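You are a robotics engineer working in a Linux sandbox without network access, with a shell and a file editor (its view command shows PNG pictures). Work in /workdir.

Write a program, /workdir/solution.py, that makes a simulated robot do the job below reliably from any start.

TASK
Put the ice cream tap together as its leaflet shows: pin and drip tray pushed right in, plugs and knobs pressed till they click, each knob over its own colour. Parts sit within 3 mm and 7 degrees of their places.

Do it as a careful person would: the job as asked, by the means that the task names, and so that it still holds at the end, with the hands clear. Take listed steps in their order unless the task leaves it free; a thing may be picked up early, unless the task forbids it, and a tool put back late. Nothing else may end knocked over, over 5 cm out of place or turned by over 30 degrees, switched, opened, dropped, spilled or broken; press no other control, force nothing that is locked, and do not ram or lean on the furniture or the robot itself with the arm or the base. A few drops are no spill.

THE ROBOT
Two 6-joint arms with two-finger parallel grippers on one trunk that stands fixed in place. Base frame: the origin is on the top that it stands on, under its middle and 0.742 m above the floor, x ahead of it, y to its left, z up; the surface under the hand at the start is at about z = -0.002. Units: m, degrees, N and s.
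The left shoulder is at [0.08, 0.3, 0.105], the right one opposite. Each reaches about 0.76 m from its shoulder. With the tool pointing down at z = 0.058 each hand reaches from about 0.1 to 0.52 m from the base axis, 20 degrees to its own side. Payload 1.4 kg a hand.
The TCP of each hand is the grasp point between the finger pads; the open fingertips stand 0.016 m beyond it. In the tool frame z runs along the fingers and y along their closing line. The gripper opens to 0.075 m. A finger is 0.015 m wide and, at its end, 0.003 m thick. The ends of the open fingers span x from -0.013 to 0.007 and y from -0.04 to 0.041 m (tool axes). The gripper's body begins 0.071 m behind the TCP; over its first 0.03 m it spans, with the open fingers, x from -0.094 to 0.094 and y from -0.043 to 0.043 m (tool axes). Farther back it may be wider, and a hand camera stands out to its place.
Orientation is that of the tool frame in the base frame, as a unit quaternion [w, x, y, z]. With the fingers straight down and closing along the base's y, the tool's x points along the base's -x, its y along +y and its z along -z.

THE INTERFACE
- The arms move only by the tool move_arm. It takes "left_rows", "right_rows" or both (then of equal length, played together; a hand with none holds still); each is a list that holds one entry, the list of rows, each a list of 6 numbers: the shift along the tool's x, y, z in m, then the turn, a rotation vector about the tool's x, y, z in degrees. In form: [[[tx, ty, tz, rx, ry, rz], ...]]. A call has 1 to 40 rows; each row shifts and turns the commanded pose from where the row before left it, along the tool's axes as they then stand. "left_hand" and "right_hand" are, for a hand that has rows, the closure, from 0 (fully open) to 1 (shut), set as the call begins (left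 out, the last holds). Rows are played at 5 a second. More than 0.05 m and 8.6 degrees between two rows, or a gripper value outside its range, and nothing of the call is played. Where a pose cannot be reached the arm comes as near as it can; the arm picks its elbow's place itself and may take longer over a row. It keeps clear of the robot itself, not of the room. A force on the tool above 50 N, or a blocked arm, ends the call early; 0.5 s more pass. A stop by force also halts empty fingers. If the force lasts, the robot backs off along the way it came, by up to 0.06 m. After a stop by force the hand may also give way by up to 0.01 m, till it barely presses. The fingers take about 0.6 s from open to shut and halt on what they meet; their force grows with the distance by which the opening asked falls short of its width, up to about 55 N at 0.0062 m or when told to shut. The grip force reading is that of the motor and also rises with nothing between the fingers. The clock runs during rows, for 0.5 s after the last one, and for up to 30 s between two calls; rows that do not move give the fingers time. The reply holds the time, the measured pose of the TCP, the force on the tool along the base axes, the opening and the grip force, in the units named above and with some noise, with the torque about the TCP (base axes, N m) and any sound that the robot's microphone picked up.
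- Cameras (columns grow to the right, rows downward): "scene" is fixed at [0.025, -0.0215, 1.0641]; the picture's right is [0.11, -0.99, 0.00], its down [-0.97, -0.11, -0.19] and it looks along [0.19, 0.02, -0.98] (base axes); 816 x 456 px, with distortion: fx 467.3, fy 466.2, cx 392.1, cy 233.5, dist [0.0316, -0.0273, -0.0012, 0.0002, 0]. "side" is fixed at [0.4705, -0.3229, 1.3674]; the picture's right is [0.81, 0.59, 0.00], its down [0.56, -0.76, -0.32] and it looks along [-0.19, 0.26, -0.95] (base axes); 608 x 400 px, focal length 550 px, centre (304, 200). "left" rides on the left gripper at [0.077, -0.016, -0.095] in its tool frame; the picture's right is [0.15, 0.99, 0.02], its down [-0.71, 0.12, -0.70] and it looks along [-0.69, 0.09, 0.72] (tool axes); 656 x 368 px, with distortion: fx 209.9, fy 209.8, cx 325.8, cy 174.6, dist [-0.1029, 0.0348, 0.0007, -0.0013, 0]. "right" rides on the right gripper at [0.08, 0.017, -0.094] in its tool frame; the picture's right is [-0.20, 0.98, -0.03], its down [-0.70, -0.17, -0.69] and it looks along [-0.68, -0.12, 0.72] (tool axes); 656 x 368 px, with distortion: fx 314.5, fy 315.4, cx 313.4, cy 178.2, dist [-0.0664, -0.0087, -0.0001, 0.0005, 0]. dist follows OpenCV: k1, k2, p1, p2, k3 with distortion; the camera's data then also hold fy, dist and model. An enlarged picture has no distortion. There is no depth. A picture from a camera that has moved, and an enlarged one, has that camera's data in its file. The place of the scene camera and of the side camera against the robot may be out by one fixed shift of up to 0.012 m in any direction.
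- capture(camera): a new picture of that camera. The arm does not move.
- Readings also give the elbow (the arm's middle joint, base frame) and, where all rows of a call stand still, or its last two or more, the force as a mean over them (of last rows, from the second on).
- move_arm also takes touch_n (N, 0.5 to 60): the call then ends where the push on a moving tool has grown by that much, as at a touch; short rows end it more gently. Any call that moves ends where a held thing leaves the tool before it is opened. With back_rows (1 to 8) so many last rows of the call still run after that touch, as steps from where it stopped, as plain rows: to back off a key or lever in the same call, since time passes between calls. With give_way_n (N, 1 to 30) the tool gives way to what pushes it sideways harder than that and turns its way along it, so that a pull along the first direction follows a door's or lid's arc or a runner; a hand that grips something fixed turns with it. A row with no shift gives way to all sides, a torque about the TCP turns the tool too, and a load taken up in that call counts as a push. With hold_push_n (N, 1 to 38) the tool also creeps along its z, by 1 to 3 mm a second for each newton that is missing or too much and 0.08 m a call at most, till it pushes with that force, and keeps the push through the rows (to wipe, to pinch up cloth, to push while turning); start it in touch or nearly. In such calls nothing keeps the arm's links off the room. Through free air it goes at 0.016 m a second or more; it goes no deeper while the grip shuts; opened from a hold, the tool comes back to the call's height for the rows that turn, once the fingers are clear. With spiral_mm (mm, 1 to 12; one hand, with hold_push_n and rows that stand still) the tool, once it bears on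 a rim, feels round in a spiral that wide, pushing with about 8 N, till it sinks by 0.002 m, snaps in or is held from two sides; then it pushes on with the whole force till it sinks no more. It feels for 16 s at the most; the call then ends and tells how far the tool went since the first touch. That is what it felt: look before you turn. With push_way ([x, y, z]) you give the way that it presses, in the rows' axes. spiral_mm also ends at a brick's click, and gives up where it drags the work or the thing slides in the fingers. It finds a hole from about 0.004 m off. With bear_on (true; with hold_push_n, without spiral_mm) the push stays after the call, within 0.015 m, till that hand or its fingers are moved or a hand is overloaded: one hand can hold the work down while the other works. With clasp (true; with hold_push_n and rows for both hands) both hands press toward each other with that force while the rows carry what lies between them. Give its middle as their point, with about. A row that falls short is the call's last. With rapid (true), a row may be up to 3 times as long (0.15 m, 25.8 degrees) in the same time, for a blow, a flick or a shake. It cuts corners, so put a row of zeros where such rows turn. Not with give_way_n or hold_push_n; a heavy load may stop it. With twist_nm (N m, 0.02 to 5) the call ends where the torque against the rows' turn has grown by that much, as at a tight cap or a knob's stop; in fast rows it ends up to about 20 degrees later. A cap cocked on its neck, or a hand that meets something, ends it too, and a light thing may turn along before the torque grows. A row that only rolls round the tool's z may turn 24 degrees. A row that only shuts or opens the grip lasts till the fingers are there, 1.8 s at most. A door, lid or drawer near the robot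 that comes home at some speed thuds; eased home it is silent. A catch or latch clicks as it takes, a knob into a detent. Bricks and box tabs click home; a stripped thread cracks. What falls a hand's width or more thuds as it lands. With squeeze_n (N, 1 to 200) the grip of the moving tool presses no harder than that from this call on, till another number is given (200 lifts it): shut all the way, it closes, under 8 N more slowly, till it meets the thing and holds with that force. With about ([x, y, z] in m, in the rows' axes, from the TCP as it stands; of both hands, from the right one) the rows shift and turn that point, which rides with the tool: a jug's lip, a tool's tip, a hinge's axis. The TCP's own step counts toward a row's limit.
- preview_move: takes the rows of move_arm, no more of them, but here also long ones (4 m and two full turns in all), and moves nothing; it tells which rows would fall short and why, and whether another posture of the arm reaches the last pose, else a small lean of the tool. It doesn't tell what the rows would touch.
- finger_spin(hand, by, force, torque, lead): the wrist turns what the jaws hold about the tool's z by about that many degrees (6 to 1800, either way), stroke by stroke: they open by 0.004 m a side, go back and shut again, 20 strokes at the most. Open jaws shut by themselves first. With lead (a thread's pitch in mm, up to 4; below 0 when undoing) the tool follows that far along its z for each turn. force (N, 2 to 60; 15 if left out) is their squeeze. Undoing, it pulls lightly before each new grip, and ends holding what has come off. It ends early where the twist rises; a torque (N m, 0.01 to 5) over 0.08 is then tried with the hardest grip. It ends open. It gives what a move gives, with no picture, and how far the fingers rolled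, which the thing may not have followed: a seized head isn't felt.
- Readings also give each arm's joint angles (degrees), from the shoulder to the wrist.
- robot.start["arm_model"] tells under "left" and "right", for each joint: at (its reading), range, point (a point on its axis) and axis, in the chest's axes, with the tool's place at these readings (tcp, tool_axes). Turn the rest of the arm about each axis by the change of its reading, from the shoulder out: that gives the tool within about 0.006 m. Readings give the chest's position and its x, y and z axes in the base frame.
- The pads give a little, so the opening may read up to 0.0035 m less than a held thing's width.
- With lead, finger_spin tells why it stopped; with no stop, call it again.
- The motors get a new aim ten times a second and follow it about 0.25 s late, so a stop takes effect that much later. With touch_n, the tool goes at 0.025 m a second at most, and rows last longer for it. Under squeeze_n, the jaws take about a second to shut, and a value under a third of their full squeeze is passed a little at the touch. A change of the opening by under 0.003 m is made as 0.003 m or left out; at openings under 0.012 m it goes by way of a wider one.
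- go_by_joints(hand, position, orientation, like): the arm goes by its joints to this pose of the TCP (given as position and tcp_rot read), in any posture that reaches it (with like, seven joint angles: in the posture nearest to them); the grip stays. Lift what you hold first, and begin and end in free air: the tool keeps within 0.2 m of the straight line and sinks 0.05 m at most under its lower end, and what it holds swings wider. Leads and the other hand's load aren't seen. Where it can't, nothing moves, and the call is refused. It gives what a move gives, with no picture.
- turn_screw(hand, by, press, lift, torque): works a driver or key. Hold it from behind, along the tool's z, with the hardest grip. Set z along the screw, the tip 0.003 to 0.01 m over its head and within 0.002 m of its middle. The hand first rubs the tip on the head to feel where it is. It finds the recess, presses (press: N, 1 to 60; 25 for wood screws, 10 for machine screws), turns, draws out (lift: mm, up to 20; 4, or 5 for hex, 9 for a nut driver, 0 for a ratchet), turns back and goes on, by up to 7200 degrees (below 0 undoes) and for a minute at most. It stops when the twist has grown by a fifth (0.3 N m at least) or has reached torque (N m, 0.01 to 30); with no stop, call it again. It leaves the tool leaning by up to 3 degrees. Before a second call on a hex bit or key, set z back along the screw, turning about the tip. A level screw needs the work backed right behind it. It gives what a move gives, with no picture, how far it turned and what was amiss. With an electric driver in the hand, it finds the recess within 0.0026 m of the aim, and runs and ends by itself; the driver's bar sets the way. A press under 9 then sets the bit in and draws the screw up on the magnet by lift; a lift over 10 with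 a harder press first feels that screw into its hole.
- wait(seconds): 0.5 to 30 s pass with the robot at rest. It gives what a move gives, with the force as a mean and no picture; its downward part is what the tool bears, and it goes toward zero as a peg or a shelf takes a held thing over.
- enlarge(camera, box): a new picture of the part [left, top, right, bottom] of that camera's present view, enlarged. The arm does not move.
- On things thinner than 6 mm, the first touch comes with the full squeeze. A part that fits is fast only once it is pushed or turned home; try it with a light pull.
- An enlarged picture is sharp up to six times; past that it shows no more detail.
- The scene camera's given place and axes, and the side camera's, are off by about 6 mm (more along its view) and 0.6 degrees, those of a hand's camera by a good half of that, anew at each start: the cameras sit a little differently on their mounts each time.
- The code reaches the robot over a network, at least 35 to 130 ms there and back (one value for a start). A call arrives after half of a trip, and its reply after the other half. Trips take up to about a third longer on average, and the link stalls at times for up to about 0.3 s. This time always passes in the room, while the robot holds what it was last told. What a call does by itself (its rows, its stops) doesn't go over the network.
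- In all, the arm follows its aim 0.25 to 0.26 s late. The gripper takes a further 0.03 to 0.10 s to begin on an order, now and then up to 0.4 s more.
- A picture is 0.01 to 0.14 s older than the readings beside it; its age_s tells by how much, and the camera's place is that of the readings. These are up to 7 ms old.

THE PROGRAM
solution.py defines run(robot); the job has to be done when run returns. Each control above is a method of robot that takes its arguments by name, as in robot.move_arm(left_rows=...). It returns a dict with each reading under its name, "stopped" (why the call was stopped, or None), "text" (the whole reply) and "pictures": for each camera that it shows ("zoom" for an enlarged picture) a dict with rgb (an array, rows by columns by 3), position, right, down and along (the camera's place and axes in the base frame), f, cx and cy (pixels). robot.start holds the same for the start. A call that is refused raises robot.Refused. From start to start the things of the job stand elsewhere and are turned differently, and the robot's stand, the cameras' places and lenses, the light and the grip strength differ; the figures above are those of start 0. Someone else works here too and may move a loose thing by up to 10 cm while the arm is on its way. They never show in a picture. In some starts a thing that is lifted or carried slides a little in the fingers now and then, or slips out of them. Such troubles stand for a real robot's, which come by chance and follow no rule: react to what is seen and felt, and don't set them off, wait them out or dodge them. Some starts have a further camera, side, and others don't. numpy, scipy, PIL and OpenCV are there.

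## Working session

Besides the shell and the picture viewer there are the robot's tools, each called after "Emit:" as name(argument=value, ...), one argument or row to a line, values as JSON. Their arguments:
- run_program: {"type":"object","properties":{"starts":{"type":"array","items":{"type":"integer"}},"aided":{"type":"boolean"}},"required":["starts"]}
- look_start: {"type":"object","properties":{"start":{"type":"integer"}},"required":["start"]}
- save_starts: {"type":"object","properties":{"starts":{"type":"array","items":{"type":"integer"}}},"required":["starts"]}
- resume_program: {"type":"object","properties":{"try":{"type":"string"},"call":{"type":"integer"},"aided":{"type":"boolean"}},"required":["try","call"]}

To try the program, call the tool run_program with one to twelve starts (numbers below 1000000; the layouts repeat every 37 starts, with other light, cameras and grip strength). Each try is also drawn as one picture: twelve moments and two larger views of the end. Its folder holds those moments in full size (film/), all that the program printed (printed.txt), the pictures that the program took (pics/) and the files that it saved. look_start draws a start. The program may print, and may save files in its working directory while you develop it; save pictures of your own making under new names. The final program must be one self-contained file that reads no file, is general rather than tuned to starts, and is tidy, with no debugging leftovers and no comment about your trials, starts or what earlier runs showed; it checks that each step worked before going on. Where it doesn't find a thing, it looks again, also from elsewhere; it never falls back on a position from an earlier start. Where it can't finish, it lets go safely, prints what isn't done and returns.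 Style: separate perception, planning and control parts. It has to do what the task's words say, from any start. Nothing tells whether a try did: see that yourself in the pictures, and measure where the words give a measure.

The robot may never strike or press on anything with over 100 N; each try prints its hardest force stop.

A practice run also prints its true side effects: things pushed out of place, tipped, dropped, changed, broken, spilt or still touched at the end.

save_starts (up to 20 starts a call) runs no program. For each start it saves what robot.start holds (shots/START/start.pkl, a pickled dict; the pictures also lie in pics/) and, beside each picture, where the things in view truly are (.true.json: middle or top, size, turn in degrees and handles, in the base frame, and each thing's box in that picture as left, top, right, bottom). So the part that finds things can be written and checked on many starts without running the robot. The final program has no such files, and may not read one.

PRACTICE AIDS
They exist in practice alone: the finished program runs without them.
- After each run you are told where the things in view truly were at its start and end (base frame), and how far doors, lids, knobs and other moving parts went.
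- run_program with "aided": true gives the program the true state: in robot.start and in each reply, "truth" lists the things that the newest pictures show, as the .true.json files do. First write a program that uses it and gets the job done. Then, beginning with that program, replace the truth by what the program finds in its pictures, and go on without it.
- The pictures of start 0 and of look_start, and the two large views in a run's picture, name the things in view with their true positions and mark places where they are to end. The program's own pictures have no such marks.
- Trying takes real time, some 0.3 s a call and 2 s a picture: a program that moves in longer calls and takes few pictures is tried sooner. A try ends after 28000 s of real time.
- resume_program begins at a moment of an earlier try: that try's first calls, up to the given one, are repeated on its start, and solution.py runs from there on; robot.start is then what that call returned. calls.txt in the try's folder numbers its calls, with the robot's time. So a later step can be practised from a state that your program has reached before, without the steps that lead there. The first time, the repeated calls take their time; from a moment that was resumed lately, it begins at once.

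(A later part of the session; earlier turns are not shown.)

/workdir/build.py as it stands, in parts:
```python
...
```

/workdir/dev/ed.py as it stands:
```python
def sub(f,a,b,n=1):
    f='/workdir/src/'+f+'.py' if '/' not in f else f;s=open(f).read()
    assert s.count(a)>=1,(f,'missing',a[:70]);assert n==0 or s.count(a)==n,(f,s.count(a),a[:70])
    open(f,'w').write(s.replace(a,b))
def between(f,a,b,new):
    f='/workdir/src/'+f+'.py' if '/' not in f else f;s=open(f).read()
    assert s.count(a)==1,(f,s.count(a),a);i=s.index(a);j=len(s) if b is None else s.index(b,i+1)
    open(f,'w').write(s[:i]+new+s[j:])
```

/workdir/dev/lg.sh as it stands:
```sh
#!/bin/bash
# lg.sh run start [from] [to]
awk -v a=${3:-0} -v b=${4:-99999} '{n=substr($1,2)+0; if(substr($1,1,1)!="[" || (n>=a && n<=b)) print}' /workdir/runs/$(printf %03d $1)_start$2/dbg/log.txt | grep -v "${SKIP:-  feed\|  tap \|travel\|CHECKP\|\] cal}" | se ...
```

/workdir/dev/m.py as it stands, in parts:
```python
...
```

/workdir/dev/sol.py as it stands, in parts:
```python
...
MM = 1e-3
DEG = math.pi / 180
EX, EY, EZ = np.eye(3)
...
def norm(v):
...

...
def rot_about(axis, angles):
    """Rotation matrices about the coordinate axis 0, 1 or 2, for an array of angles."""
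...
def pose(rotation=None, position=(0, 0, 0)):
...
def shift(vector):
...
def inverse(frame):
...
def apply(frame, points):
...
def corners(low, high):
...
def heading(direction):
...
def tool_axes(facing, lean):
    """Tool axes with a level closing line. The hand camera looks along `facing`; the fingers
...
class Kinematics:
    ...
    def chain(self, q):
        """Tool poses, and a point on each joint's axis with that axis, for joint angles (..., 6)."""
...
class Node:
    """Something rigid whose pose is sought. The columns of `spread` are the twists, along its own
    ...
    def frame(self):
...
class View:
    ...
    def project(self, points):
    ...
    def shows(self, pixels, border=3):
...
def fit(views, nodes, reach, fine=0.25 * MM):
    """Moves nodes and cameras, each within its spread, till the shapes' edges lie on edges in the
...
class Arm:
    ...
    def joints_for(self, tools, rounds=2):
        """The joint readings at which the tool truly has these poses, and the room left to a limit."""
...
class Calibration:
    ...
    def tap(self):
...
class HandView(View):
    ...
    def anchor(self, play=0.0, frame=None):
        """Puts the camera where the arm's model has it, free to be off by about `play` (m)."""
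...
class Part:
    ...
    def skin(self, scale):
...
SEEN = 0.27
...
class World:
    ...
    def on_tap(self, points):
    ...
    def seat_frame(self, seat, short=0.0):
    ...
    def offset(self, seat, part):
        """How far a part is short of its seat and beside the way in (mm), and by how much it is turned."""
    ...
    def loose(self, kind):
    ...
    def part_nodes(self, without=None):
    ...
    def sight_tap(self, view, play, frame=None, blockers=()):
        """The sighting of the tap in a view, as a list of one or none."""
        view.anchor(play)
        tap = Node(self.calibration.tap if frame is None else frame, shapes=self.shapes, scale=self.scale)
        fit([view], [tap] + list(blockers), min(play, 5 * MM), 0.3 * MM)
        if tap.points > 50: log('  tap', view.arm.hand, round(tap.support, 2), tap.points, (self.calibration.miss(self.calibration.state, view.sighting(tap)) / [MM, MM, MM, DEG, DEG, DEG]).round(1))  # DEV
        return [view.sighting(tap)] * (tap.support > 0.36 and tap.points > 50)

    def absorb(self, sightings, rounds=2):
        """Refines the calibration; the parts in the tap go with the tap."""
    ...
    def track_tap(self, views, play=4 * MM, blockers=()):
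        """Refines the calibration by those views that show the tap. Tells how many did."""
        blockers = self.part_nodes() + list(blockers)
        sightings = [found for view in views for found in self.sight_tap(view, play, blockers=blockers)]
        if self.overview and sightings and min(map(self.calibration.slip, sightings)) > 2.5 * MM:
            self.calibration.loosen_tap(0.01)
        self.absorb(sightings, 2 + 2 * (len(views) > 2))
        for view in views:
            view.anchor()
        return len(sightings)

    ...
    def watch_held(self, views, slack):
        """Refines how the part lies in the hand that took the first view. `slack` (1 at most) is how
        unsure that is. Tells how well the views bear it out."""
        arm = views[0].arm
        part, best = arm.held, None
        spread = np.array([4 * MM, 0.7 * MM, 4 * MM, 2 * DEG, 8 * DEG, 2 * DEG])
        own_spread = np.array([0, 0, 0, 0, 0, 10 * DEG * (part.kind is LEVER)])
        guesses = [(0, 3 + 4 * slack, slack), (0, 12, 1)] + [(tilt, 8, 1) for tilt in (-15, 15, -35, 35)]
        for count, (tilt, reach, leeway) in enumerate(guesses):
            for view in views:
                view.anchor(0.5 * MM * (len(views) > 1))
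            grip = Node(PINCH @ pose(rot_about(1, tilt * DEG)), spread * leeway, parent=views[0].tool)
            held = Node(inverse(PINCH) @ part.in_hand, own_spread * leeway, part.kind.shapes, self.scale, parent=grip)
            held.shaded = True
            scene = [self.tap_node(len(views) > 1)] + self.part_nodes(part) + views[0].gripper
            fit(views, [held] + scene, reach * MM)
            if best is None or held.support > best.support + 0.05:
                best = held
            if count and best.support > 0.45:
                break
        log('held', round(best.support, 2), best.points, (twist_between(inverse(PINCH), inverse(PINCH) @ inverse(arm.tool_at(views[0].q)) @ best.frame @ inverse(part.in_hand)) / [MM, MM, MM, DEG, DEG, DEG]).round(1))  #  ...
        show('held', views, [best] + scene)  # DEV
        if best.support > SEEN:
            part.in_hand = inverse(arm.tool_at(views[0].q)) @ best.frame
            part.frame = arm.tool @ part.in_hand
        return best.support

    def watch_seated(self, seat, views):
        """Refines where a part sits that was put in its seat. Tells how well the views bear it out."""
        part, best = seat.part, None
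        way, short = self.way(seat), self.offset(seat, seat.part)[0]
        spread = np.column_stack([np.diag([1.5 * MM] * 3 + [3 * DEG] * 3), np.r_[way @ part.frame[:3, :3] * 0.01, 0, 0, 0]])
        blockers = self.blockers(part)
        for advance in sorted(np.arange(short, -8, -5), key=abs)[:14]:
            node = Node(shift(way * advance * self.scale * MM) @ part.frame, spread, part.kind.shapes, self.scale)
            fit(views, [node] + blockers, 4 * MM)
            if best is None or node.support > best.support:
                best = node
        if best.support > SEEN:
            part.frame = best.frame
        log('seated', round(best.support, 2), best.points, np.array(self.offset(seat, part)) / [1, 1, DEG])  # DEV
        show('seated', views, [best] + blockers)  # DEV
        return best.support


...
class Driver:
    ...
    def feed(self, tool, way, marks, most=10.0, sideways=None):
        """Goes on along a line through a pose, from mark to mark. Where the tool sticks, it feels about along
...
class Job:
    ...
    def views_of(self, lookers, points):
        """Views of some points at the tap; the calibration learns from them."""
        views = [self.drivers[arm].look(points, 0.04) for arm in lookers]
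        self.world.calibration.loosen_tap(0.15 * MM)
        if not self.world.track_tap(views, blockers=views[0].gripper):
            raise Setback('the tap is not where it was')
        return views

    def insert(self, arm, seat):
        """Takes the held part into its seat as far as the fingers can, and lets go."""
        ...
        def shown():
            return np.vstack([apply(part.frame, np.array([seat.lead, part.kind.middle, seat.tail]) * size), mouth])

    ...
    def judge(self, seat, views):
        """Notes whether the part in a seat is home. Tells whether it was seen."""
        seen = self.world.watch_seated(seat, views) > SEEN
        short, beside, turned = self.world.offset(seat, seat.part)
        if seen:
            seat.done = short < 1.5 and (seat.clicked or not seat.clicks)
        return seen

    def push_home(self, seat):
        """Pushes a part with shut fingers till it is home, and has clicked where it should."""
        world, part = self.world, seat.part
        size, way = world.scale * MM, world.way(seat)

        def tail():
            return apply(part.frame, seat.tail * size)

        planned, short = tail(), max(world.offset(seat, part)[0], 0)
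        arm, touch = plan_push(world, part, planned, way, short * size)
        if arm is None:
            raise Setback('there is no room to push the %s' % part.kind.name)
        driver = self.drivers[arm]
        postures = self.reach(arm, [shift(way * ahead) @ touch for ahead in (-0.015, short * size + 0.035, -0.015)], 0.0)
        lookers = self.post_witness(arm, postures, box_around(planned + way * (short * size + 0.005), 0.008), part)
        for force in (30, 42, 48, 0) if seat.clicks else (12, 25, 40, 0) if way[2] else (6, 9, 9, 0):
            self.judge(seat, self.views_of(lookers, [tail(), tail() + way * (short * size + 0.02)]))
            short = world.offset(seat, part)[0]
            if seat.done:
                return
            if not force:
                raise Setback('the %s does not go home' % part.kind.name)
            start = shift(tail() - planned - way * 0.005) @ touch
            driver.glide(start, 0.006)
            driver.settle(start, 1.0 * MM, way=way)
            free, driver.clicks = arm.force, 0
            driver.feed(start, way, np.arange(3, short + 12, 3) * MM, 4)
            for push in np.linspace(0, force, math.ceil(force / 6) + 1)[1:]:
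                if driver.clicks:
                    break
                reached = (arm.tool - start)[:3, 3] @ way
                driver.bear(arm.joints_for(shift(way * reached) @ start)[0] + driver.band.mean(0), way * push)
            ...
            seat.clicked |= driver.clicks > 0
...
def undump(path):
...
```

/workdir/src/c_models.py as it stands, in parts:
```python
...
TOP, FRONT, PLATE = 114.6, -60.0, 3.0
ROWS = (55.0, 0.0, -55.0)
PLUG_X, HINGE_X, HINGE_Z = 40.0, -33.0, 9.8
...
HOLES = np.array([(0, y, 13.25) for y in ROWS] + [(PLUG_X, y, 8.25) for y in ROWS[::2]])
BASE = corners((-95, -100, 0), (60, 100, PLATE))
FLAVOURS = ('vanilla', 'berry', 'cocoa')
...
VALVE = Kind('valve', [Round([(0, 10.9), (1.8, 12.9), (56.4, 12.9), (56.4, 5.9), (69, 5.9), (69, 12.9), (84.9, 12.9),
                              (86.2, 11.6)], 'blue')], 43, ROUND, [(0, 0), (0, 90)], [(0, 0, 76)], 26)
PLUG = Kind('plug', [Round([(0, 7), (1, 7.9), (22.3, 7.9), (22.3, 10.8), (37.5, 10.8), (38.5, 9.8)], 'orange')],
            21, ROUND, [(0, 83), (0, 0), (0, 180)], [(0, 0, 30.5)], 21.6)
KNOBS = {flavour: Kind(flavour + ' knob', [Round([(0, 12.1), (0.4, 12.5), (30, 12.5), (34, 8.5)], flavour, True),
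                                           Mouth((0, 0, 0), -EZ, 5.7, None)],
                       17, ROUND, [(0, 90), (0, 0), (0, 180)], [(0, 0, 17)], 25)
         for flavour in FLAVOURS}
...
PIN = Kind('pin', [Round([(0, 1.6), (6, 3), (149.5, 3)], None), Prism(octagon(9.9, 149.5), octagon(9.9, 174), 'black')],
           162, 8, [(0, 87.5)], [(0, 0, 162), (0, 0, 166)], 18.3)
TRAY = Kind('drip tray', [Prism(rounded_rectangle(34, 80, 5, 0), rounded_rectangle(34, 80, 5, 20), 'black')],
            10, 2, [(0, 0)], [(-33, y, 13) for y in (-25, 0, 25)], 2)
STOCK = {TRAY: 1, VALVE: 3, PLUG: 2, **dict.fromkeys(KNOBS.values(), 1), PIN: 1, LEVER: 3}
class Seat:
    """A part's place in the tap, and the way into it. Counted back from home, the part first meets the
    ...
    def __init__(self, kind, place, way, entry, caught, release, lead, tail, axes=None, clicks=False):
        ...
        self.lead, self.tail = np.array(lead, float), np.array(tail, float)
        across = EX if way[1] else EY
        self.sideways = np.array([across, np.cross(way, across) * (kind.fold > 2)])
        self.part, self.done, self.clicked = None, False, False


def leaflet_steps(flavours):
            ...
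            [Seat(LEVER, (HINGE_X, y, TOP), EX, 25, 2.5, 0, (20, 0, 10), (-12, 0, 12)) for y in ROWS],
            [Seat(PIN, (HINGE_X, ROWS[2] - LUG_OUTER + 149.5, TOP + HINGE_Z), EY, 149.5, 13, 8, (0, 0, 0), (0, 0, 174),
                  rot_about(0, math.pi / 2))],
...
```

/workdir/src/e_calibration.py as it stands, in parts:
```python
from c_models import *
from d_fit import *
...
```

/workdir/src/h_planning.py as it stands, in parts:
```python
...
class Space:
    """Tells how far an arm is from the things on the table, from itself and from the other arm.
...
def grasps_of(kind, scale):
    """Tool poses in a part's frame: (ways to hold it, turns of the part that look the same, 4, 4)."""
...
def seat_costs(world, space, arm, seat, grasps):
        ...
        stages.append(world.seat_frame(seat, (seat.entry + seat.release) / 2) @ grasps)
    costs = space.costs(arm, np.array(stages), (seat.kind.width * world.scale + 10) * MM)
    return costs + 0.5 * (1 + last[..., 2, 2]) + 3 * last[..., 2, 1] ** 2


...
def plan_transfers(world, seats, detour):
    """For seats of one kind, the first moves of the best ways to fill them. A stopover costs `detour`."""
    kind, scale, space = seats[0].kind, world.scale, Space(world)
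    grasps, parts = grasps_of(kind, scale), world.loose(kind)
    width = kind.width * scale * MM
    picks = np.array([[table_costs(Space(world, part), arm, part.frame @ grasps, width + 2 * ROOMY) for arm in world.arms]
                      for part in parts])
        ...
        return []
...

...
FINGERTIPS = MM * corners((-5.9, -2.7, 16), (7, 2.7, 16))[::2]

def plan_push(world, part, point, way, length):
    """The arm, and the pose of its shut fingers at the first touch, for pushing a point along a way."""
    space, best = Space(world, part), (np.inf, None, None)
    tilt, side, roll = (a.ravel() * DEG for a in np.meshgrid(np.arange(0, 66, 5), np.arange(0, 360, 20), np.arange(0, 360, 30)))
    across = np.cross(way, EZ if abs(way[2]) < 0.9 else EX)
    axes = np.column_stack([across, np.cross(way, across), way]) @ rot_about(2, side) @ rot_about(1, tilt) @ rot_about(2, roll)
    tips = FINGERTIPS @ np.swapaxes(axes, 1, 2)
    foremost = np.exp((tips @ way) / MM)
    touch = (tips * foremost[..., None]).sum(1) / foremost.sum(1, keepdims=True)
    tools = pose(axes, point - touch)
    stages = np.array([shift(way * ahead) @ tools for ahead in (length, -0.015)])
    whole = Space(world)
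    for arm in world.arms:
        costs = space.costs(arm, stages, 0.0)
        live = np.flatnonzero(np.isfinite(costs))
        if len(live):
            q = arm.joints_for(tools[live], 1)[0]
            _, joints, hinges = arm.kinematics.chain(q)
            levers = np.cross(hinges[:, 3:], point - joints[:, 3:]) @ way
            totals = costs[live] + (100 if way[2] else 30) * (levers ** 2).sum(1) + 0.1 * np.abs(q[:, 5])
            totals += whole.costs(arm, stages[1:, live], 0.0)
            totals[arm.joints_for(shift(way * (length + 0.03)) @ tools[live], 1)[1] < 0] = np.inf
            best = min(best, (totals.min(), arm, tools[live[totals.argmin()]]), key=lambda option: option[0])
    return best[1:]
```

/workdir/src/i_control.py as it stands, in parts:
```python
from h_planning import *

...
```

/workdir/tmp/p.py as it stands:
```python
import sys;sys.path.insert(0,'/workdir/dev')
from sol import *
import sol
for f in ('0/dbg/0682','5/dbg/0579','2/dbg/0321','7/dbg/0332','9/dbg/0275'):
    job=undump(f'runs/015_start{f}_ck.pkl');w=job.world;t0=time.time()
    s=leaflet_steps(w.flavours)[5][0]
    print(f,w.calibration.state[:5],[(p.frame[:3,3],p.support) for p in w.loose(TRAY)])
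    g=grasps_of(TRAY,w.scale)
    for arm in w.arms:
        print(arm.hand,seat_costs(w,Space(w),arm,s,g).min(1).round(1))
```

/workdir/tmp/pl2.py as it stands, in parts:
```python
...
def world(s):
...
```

View /workdir/tmp/m.png

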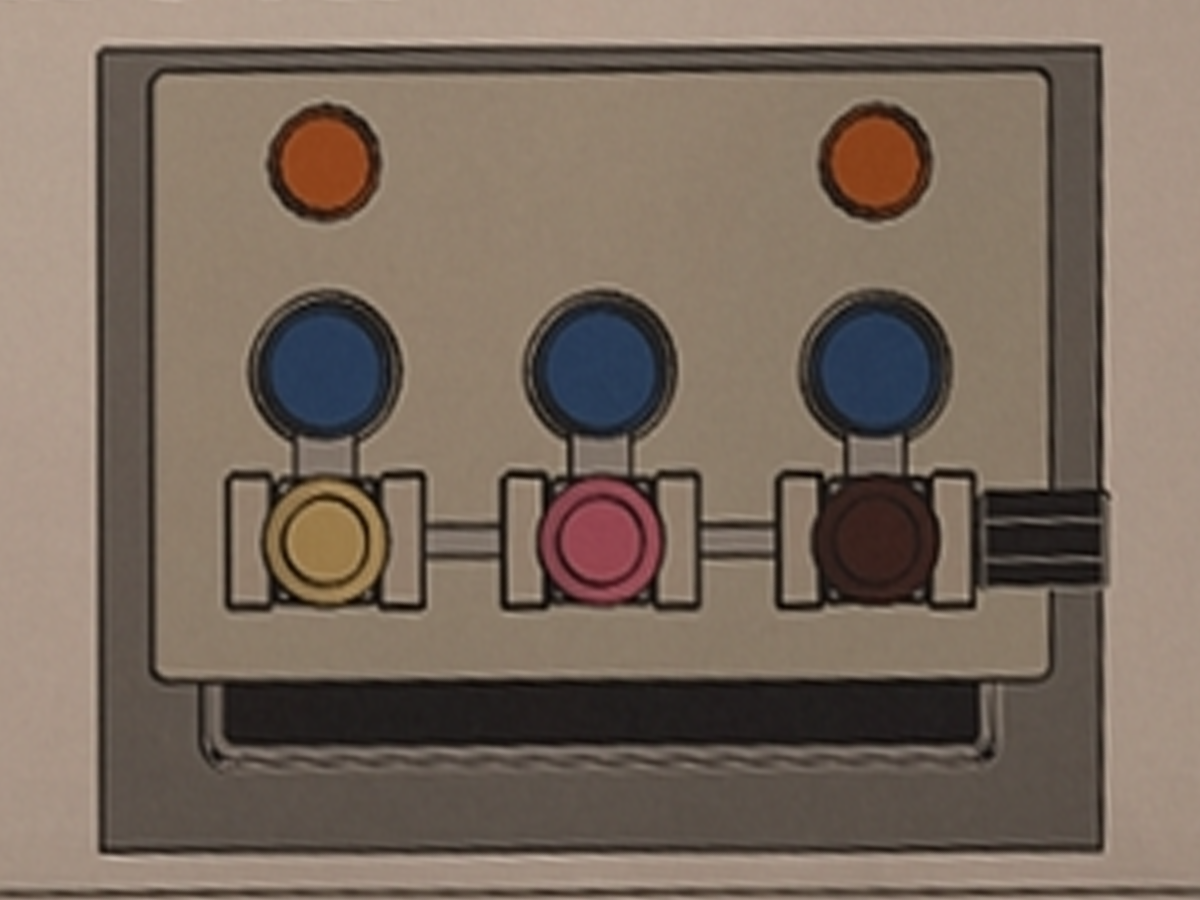

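```bash
cd /workdir && SKIP='feed\|travel\|CHECKP\|press' dev/lg.sh 16 0 745 | grep 'tap\|seated' | cut -c1-120; cat > tmp/v.py <<'E'
import sys;sys.path.insert(0,'/workdir/dev')
from sol import *
import glob
out=[]
for st in (0,9,5):
    w,views=undump(sorted(glob.glob(f'runs/015_start{st}/dbg/*_survey.pkl'))[0])
    rated=[]
    for v in views:
        v.anchor()
        e=apply(inverse(w.calibration.tap),v.camera.frame[:3,3])
        if v.shows(v.project(w.on_tap([(-55,85,5),(-55,-85,5)]))).all(): rated.append((math.atan2(e[2],-e[0]),v))
    for _,v in sorted(rated,key=lambda x:x[0])[:2]:
        w.sight_tap(v,.004)
        P=v.project(w.on_tap(corners((-100,-105,0),(20,105,50))));lo=np.maximum(P.min(0),0).astype(int);hi=np.minimum(P.max(0),v.size).astype(int)
        z=740/(hi-lo)[0]
        im=cv2.resize(np.clip(v.rgb[lo[1]:hi[1],lo[0]:hi[0],::-1]*1.5,0,255).astype(np.uint8),None,fx=z,fy=z,interpolation=cv2.INTER_CUBIC)
        for p in np.vstack([corners((-93,-100,0),(62,100,3)),corners((-55,81,3),(-9,85,11)),corners((-55,-85,3),(-9,-81,11))]):
            cv2.circle(im,tuple(((v.project(w.on_tap(p))-lo+.5)*z).astype(int).tolist()),2,(0,0,255),-1)
        cv2.imwrite(f'tmp/ov{len(out)}.png',im);out.append(1)
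E
python3 tmp/v.py >/dev/null; python3 dev/m.py 450 1500 tmp/ov[0-5].png
```

```text
[747 1098s] tap right 0.77 125 [-0.1 -0.8 0.6 -0.2 0. -0.1]
[747 1098s] tap left 0.74 371 [-0.2 -0.2 -0.1 -0. 0. 0. ]
[754 1106s] tap right 0.67 198 [-0.4 -1.1 -1. -0.1 -0.3 0.1]
[754 1106s] tap left 0.75 370 [-0.1 -0.2 -0. -0. 0. 0. ]
[754 1106s] seated 0.61 80 [9.858 0.067 0.387]
[760 1118s] tap right 0.75 153 [0.2 0.7 0.2 -0.1 0. 0.2]
[760 1118s] tap left 0.8 183 [-1.3 -0.6 -0. -0.1 -0.1 -0.2]
[760 1118s] seated 0.49 81 [8.04 0.385 0.917]
[774 1132s] tap right 0.77 143 [-0.2 0.1 -0.2 -0.1 0.1 0.1]
[774 1132s] tap left 0.79 183 [-0.3 -0.6 -0.3 -0.2 0. 0. ]
[774 1132s] seated 0.48 64 [1.435 0.498 0.958]
[790 1160s] tap left 0.66 118 [0.2 0.2 -1.2 0.1 0.1 0.1]
[793 1163s] tap left 0.62 121 [-0.6 -0.6 -0.4 -0.2 0.2 0. ]
[805 1193s] tap left 0.62 112 [-0.9 -1.9 0.3 -0. 0. -0.2]
[811 1200s] tap left 0.62 135 [-0.1 1. -0.4 0.1 0.2 0.1]
[811 1200s] seated 0.37 66 [3.817 0.084 0.178]
[819 1224s] tap right 0.67 142 [0.9 -0.2 -0.2 -0. 0.1 -0.1]
[819 1224s] tap left 0.68 66 [0.3 0. 0.1 -0.1 -0.1 0.1]
[819 1224s] seated 0.54 104 [2.731 1.179 0.121]
[835 1242s] tap right 0.69 122 [-0.8 -0.3 0.2 0. -0.2 0.1]
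[835 1242s] tap left 0.68 63 [0.3 -0.4 -0. -0.1 -0. -0.1]
[835 1242s] seated 0.64 106 [1.258 1.567 0.327]
[856 1284s] tap right 0.61 69 [0. -0.3 1. -0.2 0.1 -0.1]
[861 1288s] tap right 0.67 64 [0.1 -0.3 0.5 -0. 0. -0.1]
[865 1291s] tap right 0.63 63 [0.3 -0.6 0.8 -0. -0. -0.1]
[878 1317s] tap right 0.63 71 [0.3 -0.5 0.7 -0. -0.1 -0. ]
[885 1324s] tap right 0.64 72 [0.1 -0.6 0.7 -0.1 -0. -0. ]
[885 1324s] seated 0.46 139 [3.046 0.531 0.422]
[892 1344s] tap left 0.66 114 [1.2 0.6 -0.7 -0.1 0.3 -0.2]
[892 1344s] tap right 0.62 83 [0.4 0. 0.2 -0.1 0. 0.1]
[892 1344s] seated 0.46 107 [3.459 1.73 0.515]
[906 1360s] tap left 0.66 95 [-0.5 -0.1 -0.2 0. -0.1 -0. ]
[906 1360s] tap right 0.64 83 [-2.9 -1.2 -1.7 -0.2 0.3 0.2]
[906 1360s] seated 0.47 105 [1.756 0.638 0.489]
[924 1383s] tap left 0.69 90 [0.5 0.2 -0.4 -0. -0. -0.1]
[924 1383s] tap right 0.64 84 [0.9 0.7 0.6 0.1 -0.1 -0. ]
[924 1383s] seated 0.46 105 [2.125 1.198 0.511]
```

View /workdir/tmp/m.png

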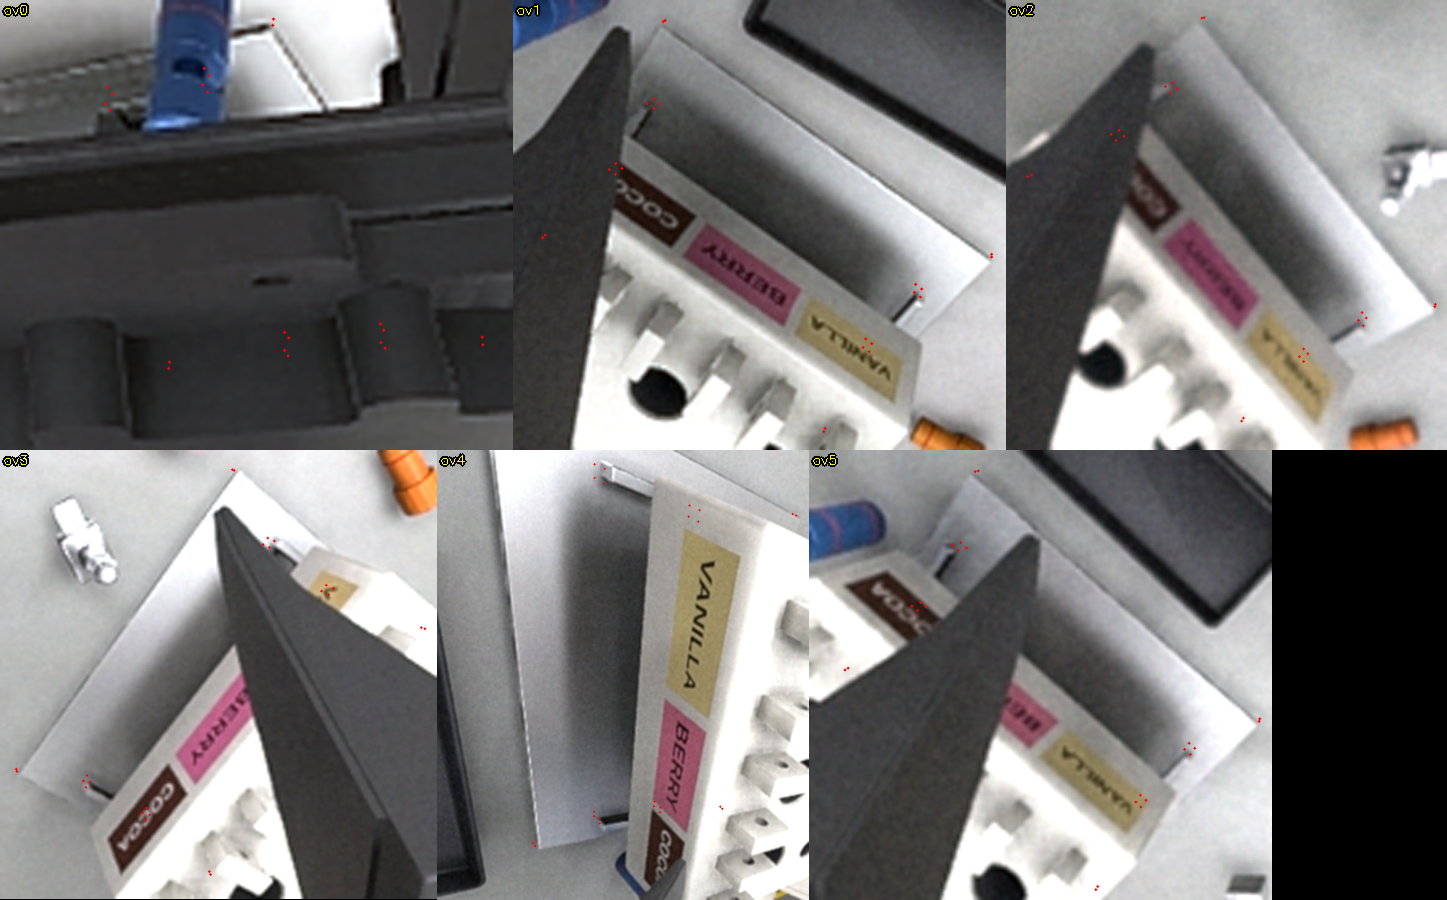

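```bash
cd /workdir && cat > tmp/e.py <<'E'
import sys;sys.path.insert(0,'/workdir/dev')
from ed import *
sub('c_models',"BASE = corners((-95, -100, 0), (60, 100, PLATE))","BASE = corners((-93, -100, 0), (62, 100, PLATE))")
sub('c_models',"[(-33, y, 13) for y in (-25, 0, 25)], 2)","[(-32.3, y, 13) for y in (-25, 0, 25)], 3.5)")
between('c_models',"            [Seat(PIN,",None,"""            [Seat(PIN, (HINGE_X, 73.3, TOP + HINGE_Z), EY, 149.5, 12, 7, (0, 0, 0), (0, 0, 174), rot_about(0, math.pi / 2))],
            [Seat(KNOBS[flavour], (HINGE_X, y, TOP + 56.2), -EZ, 8, 4.5, 2, (0, 0, 0), (0, 0, 34), clicks=True)
             for y, flavour in zip(ROWS, flavours)],
            [Seat(TRAY, (-43, 0, PLATE), EX, 52, 48, 44, (34, 0, 10), (-34, 0, 11))]]
""")
# planning
sub('h_planning',"""    kind, scale, space = seats[0].kind, world.scale, Space(world)
    grasps, parts = grasps_of(kind, scale), world.loose(kind)
    width = kind.width * scale * MM
""","""    kind, scale = seats[0].kind, world.scale
    grasps, parts = grasps_of(kind, scale), world.loose(kind)
    space, width = Space(world, parts[0] if len(parts) == 1 else None), kind.width * scale * MM
""")
sub('h_planning',"""    costs = space.costs(arm, np.array(stages), (seat.kind.width * world.scale + 10) * MM)
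""","""    space = copy.copy(space)
    space.leeway += 6 * MM * (seat.kind is TRAY)
    costs = space.costs(arm, np.array(stages), (seat.kind.width * world.scale + 10) * MM)
""")
between('h_planning',"def plan_push(",None,'''def plan_push(world, part, point, way, length):
    """The arm, the pose of its fingers at the first touch and their opening, for pushing a point along a way.
    The fingers are shut, but for the tray, which runs straight only when pushed at two points."""
    space, best = Space(world, part), (np.inf, None, None)
    if part.kind is TRAY:
        facings, leans = np.meshgrid([0, math.pi], np.arange(10, 71, 5) * DEG)
        axes, width = tool_axes(heading(way) + facings, leans * np.cos(facings)).reshape(-1, 3, 3), 0.065
    else:
        tilt, side, roll = (a.ravel() * DEG for a in np.meshgrid(range(0, 66, 5), range(0, 360, 20), range(0, 360, 30)))
        across = np.cross(way, EZ if abs(way[2]) < 0.9 else EX)
        axes = np.column_stack([across, np.cross(way, across), way]) @ rot_about(2, side) @ rot_about(1, tilt)
        axes, width = axes @ rot_about(2, roll), 0.0
    tips = FINGERTIPS @ np.swapaxes(axes, 1, 2)
    foremost = np.exp((tips @ way) / MM)
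    touch = (tips * foremost[..., None]).sum(1) / foremost.sum(1, keepdims=True)
    tools = pose(axes, point - touch)
    stages = np.array([shift(way * ahead) @ tools for ahead in (length, -0.015)])
    whole = Space(world)
    for arm in world.arms:
        costs = space.costs(arm, stages, width)
        live = np.flatnonzero(np.isfinite(costs))
        if len(live):
            q = arm.joints_for(tools[live], 1)[0]
            _, joints, hinges = arm.kinematics.chain(q)
            levers = np.cross(hinges[:, 3:], point - joints[:, 3:]) @ way
            totals = costs[live] + (100 if way[2] else 30) * (levers ** 2).sum(1) + 0.1 * np.abs(q[:, 5])
            totals += whole.costs(arm, stages[1:, live], width)
            totals[arm.joints_for(shift(way * (length + 0.03)) @ tools[live], 1)[1] < 0] = np.inf
            best = min(best, (totals.min(), arm, tools[live[totals.argmin()]]), key=lambda option: option[0])
    return *best[1:], width
''')
# world
sub('g_world',"""        fit([view], [tap] + list(blockers), min(play, 5 * MM), 0.3 * MM)
""","""        fit([view], [tap] + list(blockers), min(play, 5 * MM), 0.3 * MM)
        marks = [tap] + [node for node in blockers if node.traced]
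        tap.support = sum(node.support * node.points for node in marks) / sum(node.points + 1e-9 for node in marks)
        tap.points = sum(node.points for node in marks)
""")
sub('g_world',"""        blockers = self.part_nodes() + list(blockers)
        sightings""","""        fixed = [part for part in self.parts if part.kind in (VALVE, PLUG) and part.seat and part.seat.done]
        blockers = [part.node(self.scale) for part in self.parts if part not in fixed] + list(blockers)
        blockers += [Node(self.seat_frame(part.seat), np.array([0.25, 0.25, 0.5, 0, 0, 0]) * MM, part.kind.shapes, self.scale)
                     for part in fixed]
        sightings""")
between('g_world',"        part, best = seat.part, None\n        way, short","        if best.support > SEEN:\n            part.frame = best.frame","""        part, best = seat.part, None
        way, short = self.way(seat), self.offset(seat, seat.part)[0]
        home = min(self.seat_frame(seat) @ part.kind.turns, key=lambda frame: norm(frame - part.frame))
        guesses = [(home, 0.35)] + [(shift(way * advance * self.scale * MM) @ part.frame, 1.0)
                                    for advance in sorted(np.arange(short, -8, -5), key=abs)[:14]]
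        blockers = self.blockers(part)
        for frame, play in guesses:
            spread = np.column_stack([np.diag([1.5 * MM] * 3 + [3 * DEG] * 3) * play, np.r_[way @ frame[:3, :3] * 0.01, 0, 0, 0]])
            node = Node(frame, spread, part.kind.shapes, self.scale)
            fit(views, [node] + blockers, 4 * MM)
            if best is None or node.support > best.support + 0.01:
                best = node
""")
# job
sub('j_job',"seat.done = short < 1.5 and (seat.clicked or not seat.clicks)","seat.done = seat.clicked and short < 2.5 if seat.clicks else short < 1.5")
sub('j_job',"arm, touch = plan_push(","arm, touch, width = plan_push(")
sub('j_job',"(-0.015, short * size + 0.035, -0.015)], 0.0)","(-0.015, short * size + 0.035, -0.015)], width)")
sub('j_job',"(30, 42, 48, 0) if seat.clicks","(30, 38, 42, 0) if seat.clicks")
sub('j_job',"""            self.judge(seat, self.views_of(lookers, [tail(), tail() + way * (short * size + 0.02)]))
""","""            self.judge(seat, self.views_of(lookers, np.vstack([part.skin(world.scale), world.on_tap([seat.landmark])])))
""")
sub('j_job',"""            return np.vstack([apply(part.frame, np.array([seat.lead, part.kind.middle, seat.tail]) * size), mouth])""",
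"""            return np.vstack([part.skin(world.scale), mouth, world.on_tap(seat.landmark)])""")
sub('j_job',"""            driver.feed(start, way, np.arange(3, short + 12, 3) * MM, 4)
""","""            driver.feed(start, way, np.arange(3, short + 12, 3) * MM, 4)
""")
sub('c_models',"""        across = EX if way[1] else EY
""","""        self.landmark = np.array([max(self.place[0], HINGE_X) if kind is not TRAY else FRONT, self.place[1] * (kind is not PIN), TOP])
        across = EX if way[1] else EY
""")
E
python3 tmp/e.py; python3 build.py resume=16:0:835 go=0; python3 tmp/p.py | cut -c1-150 | grep -v "^left\|^right" ; python3 tmp/p.py | grep -o "[0-9]\.[0-9] " | wc -l; grep -n "^83[4-6] " runs/016_start0/calls.txt
```

```text
2659 lines
0/dbg/0682 [ 0.392  0.017 -0.002  0.183  0.982] [(array([ 0.234, -0.001, -0.004]), 0.7558046882598821)]
5/dbg/0579 [ 0.42  -0.022 -0.004  0.262  0.95 ] [(array([ 0.285, -0.091, -0.005]), 0.5783918842296359)]
2/dbg/0321 [ 0.378 -0.038 -0.01   0.022  0.994] [(array([ 0.157, -0.026, -0.01 ]), 0.5882664000110626)]
7/dbg/0332 [ 0.416 -0.108 -0.002  0.212  1.077] [(array([ 0.248, -0.137, -0.005]), 0.42026086008575536)]
9/dbg/0275 [ 0.405 -0.007 -0.003  0.016  1.004] [(array([ 0.138, -0.042, -0.005]), 0.7971612139869365)]
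14
834:834 1242.7 s enlarge
835:835 1242.8 s enlarge
836:836 1249.9 s move_arm
```

```bash
cd /workdir && cat > tmp/e.py <<'E'
import sys;sys.path.insert(0,'/workdir/dev')
from ed import *
between('c_models',"        self.landmark =","        across = EX","")
sub('j_job',"np.vstack([part.skin(world.scale), world.on_tap([seat.landmark])])","part.skin(world.scale)")
sub('j_job',"np.vstack([part.skin(world.scale), mouth, world.on_tap(seat.landmark)])","np.vstack([part.skin(world.scale), mouth])")
sub('j_job','''        """Views of some points at the tap; the calibration learns from them."""
''','''        """Views of some points and of the nearest part of the tap's top; the calibration learns from them."""
        middle = apply(inverse(self.world.calibration.tap), points.mean(0)) / MM
        points = np.vstack([points, self.world.on_tap(np.clip(middle, (HINGE_X, -70, TOP), (PLUG_X, 70, TOP)))])
''')
E
python3 tmp/e.py; python3 build.py resume=16:0:835 go=0
```

```text
2660 lines
```

Emit:
resume_program(
  try="016_start0",
  call=835,
)

```text
start 0: the program ran to its end; ended at 1560 s after 238 calls; force stops 0; side effects: ice tray is still touched; picture: runs/017_start0/film.png
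truly, at the start (base frame, m): draw valve middle [0.157, 0.192, 0.041], turned -23.0 degrees; draw lever middle [0.191, 0.241, 0.03], turned 77.0 degrees; draw valve middle [0.434, 0.16, 0.041], turned 148.0 degrees; draw lever middle [0.126, -0.024, 0.03], turned -4.0 degrees; draw valve middle [0.331, -0.132, 0.041], turned 38.0 degrees; draw lever middle [0.505, -0.099, 0.03], turned -20.0 degrees; pivot pin middle [0.385, -0.19, 0.005], turned -172.0 degrees; drip tray middle [0.228, 0.001, 0.008], turned -73.0 degrees; lever knob middle [0.44, 0.299, 0.015], turned 136.0 degrees; lever knob middle [0.286, 0.232, 0.011], turned 29.0 degrees; lever knob middle [0.248, 0.164, 0.011], turned 163.0 degrees; bleed plug middle [0.197, -0.158, 0.017], turned 73.0 degrees; bleed plug middle [0.37, 0.171, 0.008], turned -67.0 degrees; spindle nut middle [0.287, 0.335, 0.009], turned 130.0 degrees; sump filter middle [0.356, 0.428, 0.026], turned 149.0 degrees; pump roller middle [0.301, -0.432, 0.055], turned 138.0 degrees
truly, at the end (base frame, m): draw valve middle [0.386, 0.02, 0.102], turned -134.0 degrees; draw lever middle [0.361, 0.015, 0.142], turned -79.0 degrees; draw valve middle [0.376, 0.073, 0.102], turned -123.0 degrees; draw lever middle [0.351, 0.068, 0.142], turned -79.0 degrees; draw valve middle [0.396, -0.033, 0.102], turned -14.0 degrees; draw lever middle [0.371, -0.038, 0.142], turned -79.0 degrees; pivot pin middle [0.357, 0.0, 0.12], turned -79.0 degrees; drip tray middle [0.29, -0.003, 0.017], turned -82.0 degrees; lever knob middle [0.344, 0.067, 0.182], turned 124.0 degrees; lever knob middle [0.354, 0.014, 0.182], turned 161.0 degrees; lever knob middle [0.364, -0.04, 0.182], turned -169.0 degrees; bleed plug middle [0.435, -0.026,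 0.108], turned 87.0 degrees; bleed plug middle [0.414, 0.081, 0.108], turned 100.0 degrees; ice cream tap middle [0.371, 0.017, 0.065], turned -79.0 degrees; spindle nut middle [0.287, 0.335, 0.009], turned 130.0 degrees; brass washer middle [0.216, 0.356, 0.002], turned 97.0 degrees
Setback: the right arm cannot reach there
```

```bash
cd /workdir; SKIP='feed\|  tap \|travel\|CHECKP\|settled\|held' dev/lg.sh 17 0 | cut -c1-130
```

```text
[835 0s] resumed /workdir/runs/016_start0/dbg/0835_ck.pkl 1242.8 ['stopped', 'text', 't', 'left_position', 'left_tcp_rot', 'left_f
[835 0s] transfer berry knob [-33. 0. 170.8] left 1.3 lean 90 None
[838 1251s] recognise berry knob 0.74 0 [0.293 0.231 0.009] (0.74, ([-0.3, 1.5, -1.7, -0.6, 0. , 0. ]))
[847 1263s] picked berry knob miss 1.1 width 23.8
[858 1284s] offset [27.93 2.453 0.606]
[863 1289s] offset [10.559 0.44 0.465]
[874 1308s] offset [0.782 0.212 0.652]
[881 1315s] seated 0.51 128 [2.214 1.118 0.44 ]
[888 1334s] seated 0.44 79 [1.888 1.311 0.499]
[894 1342s] press 6.0 [-4.1 3. 1.4] [0. 1.1 -6.4] [-0.2 0.1 0.1]
[895 1343s] press 12.0 [-3. 2.2 8.1] [-0.4 1.6 -7.5] [-0.4 0.4 0.2]
[896 1344s] !! move_arm {'heard': 'snap'}
[896 1344s] press 18.0 [-2.7 1.4 14.9] [-0.8 2.6 -9.9] [-0.5 0.9 0.1]
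[901 1349s] seated 0.44 80 [0.741 1.48 0.128]
[901 1349s] transfer vanilla knob [-33. 55. 170.8] left 0.8 lean 30 None
[905 1356s] recognise vanilla knob 0.72 1 [0.448 0.296 0.014] (0.68, ([-1.1, 0.6, 0.8, 0.1, 0. , 1.4]))
[911 1364s] picked vanilla knob miss 0.6 width 23.4
[920 1376s] offset [24.116 1.171 0.579]
[924 1380s] offset [13.032 0.647 0.38 ]
[933 1388s] offset [1.607 1.209 0.293]
[940 1396s] seated 0.38 75 [2.8 1.382 0.385]
[946 1404s] seated 0.58 74 [2.076 0.67 0.648]
[953 1413s] press 6.0 [-3.5 2.9 2.8] [-0.1 0.7 -6.1] [-0.1 -0.1 0. ]
[954 1414s] press 12.0 [-3.3 3.1 9.1] [-0.3 1.1 -7. ] [-0.3 0.5 0.2]
[955 1416s] press 18.0 [-1.7 2.1 16. ] [-0.4 1.2 -8.2] [-0.4 0.7 0.3]
[956 1417s] !! move_arm {'heard': 'snap'}
[956 1417s] press 24.0 [-1.1 2. 20.8] [-1.8 1.7 -14.9] [-0.6 1.8 0.6]
[961 1422s] seated 0.6 77 [0.551 1.236 0.742]
[961 1422s] transfer drip tray [-43. 0. 3.] right 0.9 lean 0 None
[964 1430s] recognise drip tray 0.75 0 [0.233 0.002 0.006] (0.75, ([-0.2, 3.7, -0.1, 0.1, 0. , 0.1]))
[974 1443s] picked drip tray miss 2.6 width 2.2
[985 1462s] offset [68.797 5.013 0.745]
[989 1466s] offset [55.926 3.653 2.541]
[996 1474s] offset [53.006 7.771 2.006]
[1003 1481s] offset [53.093 3.731 0.79 ]
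[1010 1488s] offset [56.228 6.227 1.28 ]
[1019 1498s] offset [47.755 7.254 1.856]
[1024 1503s] offset [59.845 7.026 1.05 ]
[1031 1510s] offset [56.713 5.614 3.178]
[1038 1517s] offset [53.952 5.142 3.218]
[1045 1524s] offset [53.789 3.118 3.82 ]
[1052 1532s] offset [53.721 5.344 0.56 ]
[1061 1546s] offset [48.554 5.305 2.087]
[1065 1550s] offset [53.002 6.209 2.882]
[1072 1558s] offset [55.438 8.939 15.597]
[1073 1560s] SETBACK the right arm cannot reach there
[1073 1560s] END real 496 cpu 34 pics 58
```

```bash
cd /workdir && SKIP='travel\|CHECKP\|  tap' dev/lg.sh 17 0 974 1020| cut -c1-130; cd runs/017_start0/dbg; python3 ../../../dev/m.py 300 1100 09{77,85,89}_held.jpg 1019_held.jpg
```

```text
[974 1443s] picked drip tray miss 2.6 width 2.2
[977 1446s] held 0.67 74 [1.1 -0.8 0.1 -0.3 -0.3 0.1]
[985 1462s] held 0.39 131 [-1.3 -0.1 3. 0. -0.4 -0.6]
[985 1462s] offset [68.797 5.013 0.745]
[987 1466s] settled 0.8
[989 1466s] held 0.28 128 [0.7 0.7 0.6 0.8 -2.3 -2. ]
[989 1466s] offset [55.926 3.653 2.541]
[994 1474s] settled 3.9
[996 1474s] held 0.34 121 [0.1 0.3 -3.5 1.1 0.7 0.9]
[996 1474s] offset [53.006 7.771 2.006]
[1001 1481s] settled 4.0
[1003 1481s] held 0.39 120 [0.2 -0.3 0.4 -0. 0.3 0.6]
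[1003 1481s] offset [53.093 3.731 0.79 ]
[1008 1488s] settled 4.0
[1010 1488s] held 0.37 121 [-0.2 0.5 -0. 1.1 -0.3 0.1]
[1010 1488s] offset [56.228 6.227 1.28 ]
[1011 1491s] feed 2.0 reached 3.2 push 3.3 behind 3.4 [-1. 0.2 -4.1 0.9 -0.3 0.1]
[1012 1492s] feed 3.9 reached 3.6 push 3.8 behind 3.9 [-1.2 0.2 -4.2 0.5 -0.2 -0.1]
[1013 1493s] feed 5.9 reached 7.2 push 3.7 behind 3.2 [-3.2 0.2 -3.4 0.2 -0.6 -0.4]
[1014 1494s] feed 8.3 reached 8.4 push 4.5 behind 4.5 [-2.1 0.2 -3. 0.1 -0.3 -0.6]
[1015 1495s] feed 12.3 reached 10.0 push 5.9 behind 12.0 [-2.1 0.2 -3.4 -0.8 -0.1 -1. ]
[1016 1497s] feed 12.3 reached 10.6 push 2.6 behind 17.2 [-1.9 0.2 -4.2 -0.3 -0.6 -0.8]
[1019 1498s] held 0.29 119 [-0.6 -0.2 -0.4 0.1 -1.1 -0.4]
[1019 1498s] offset [47.755 7.254 1.856]
```

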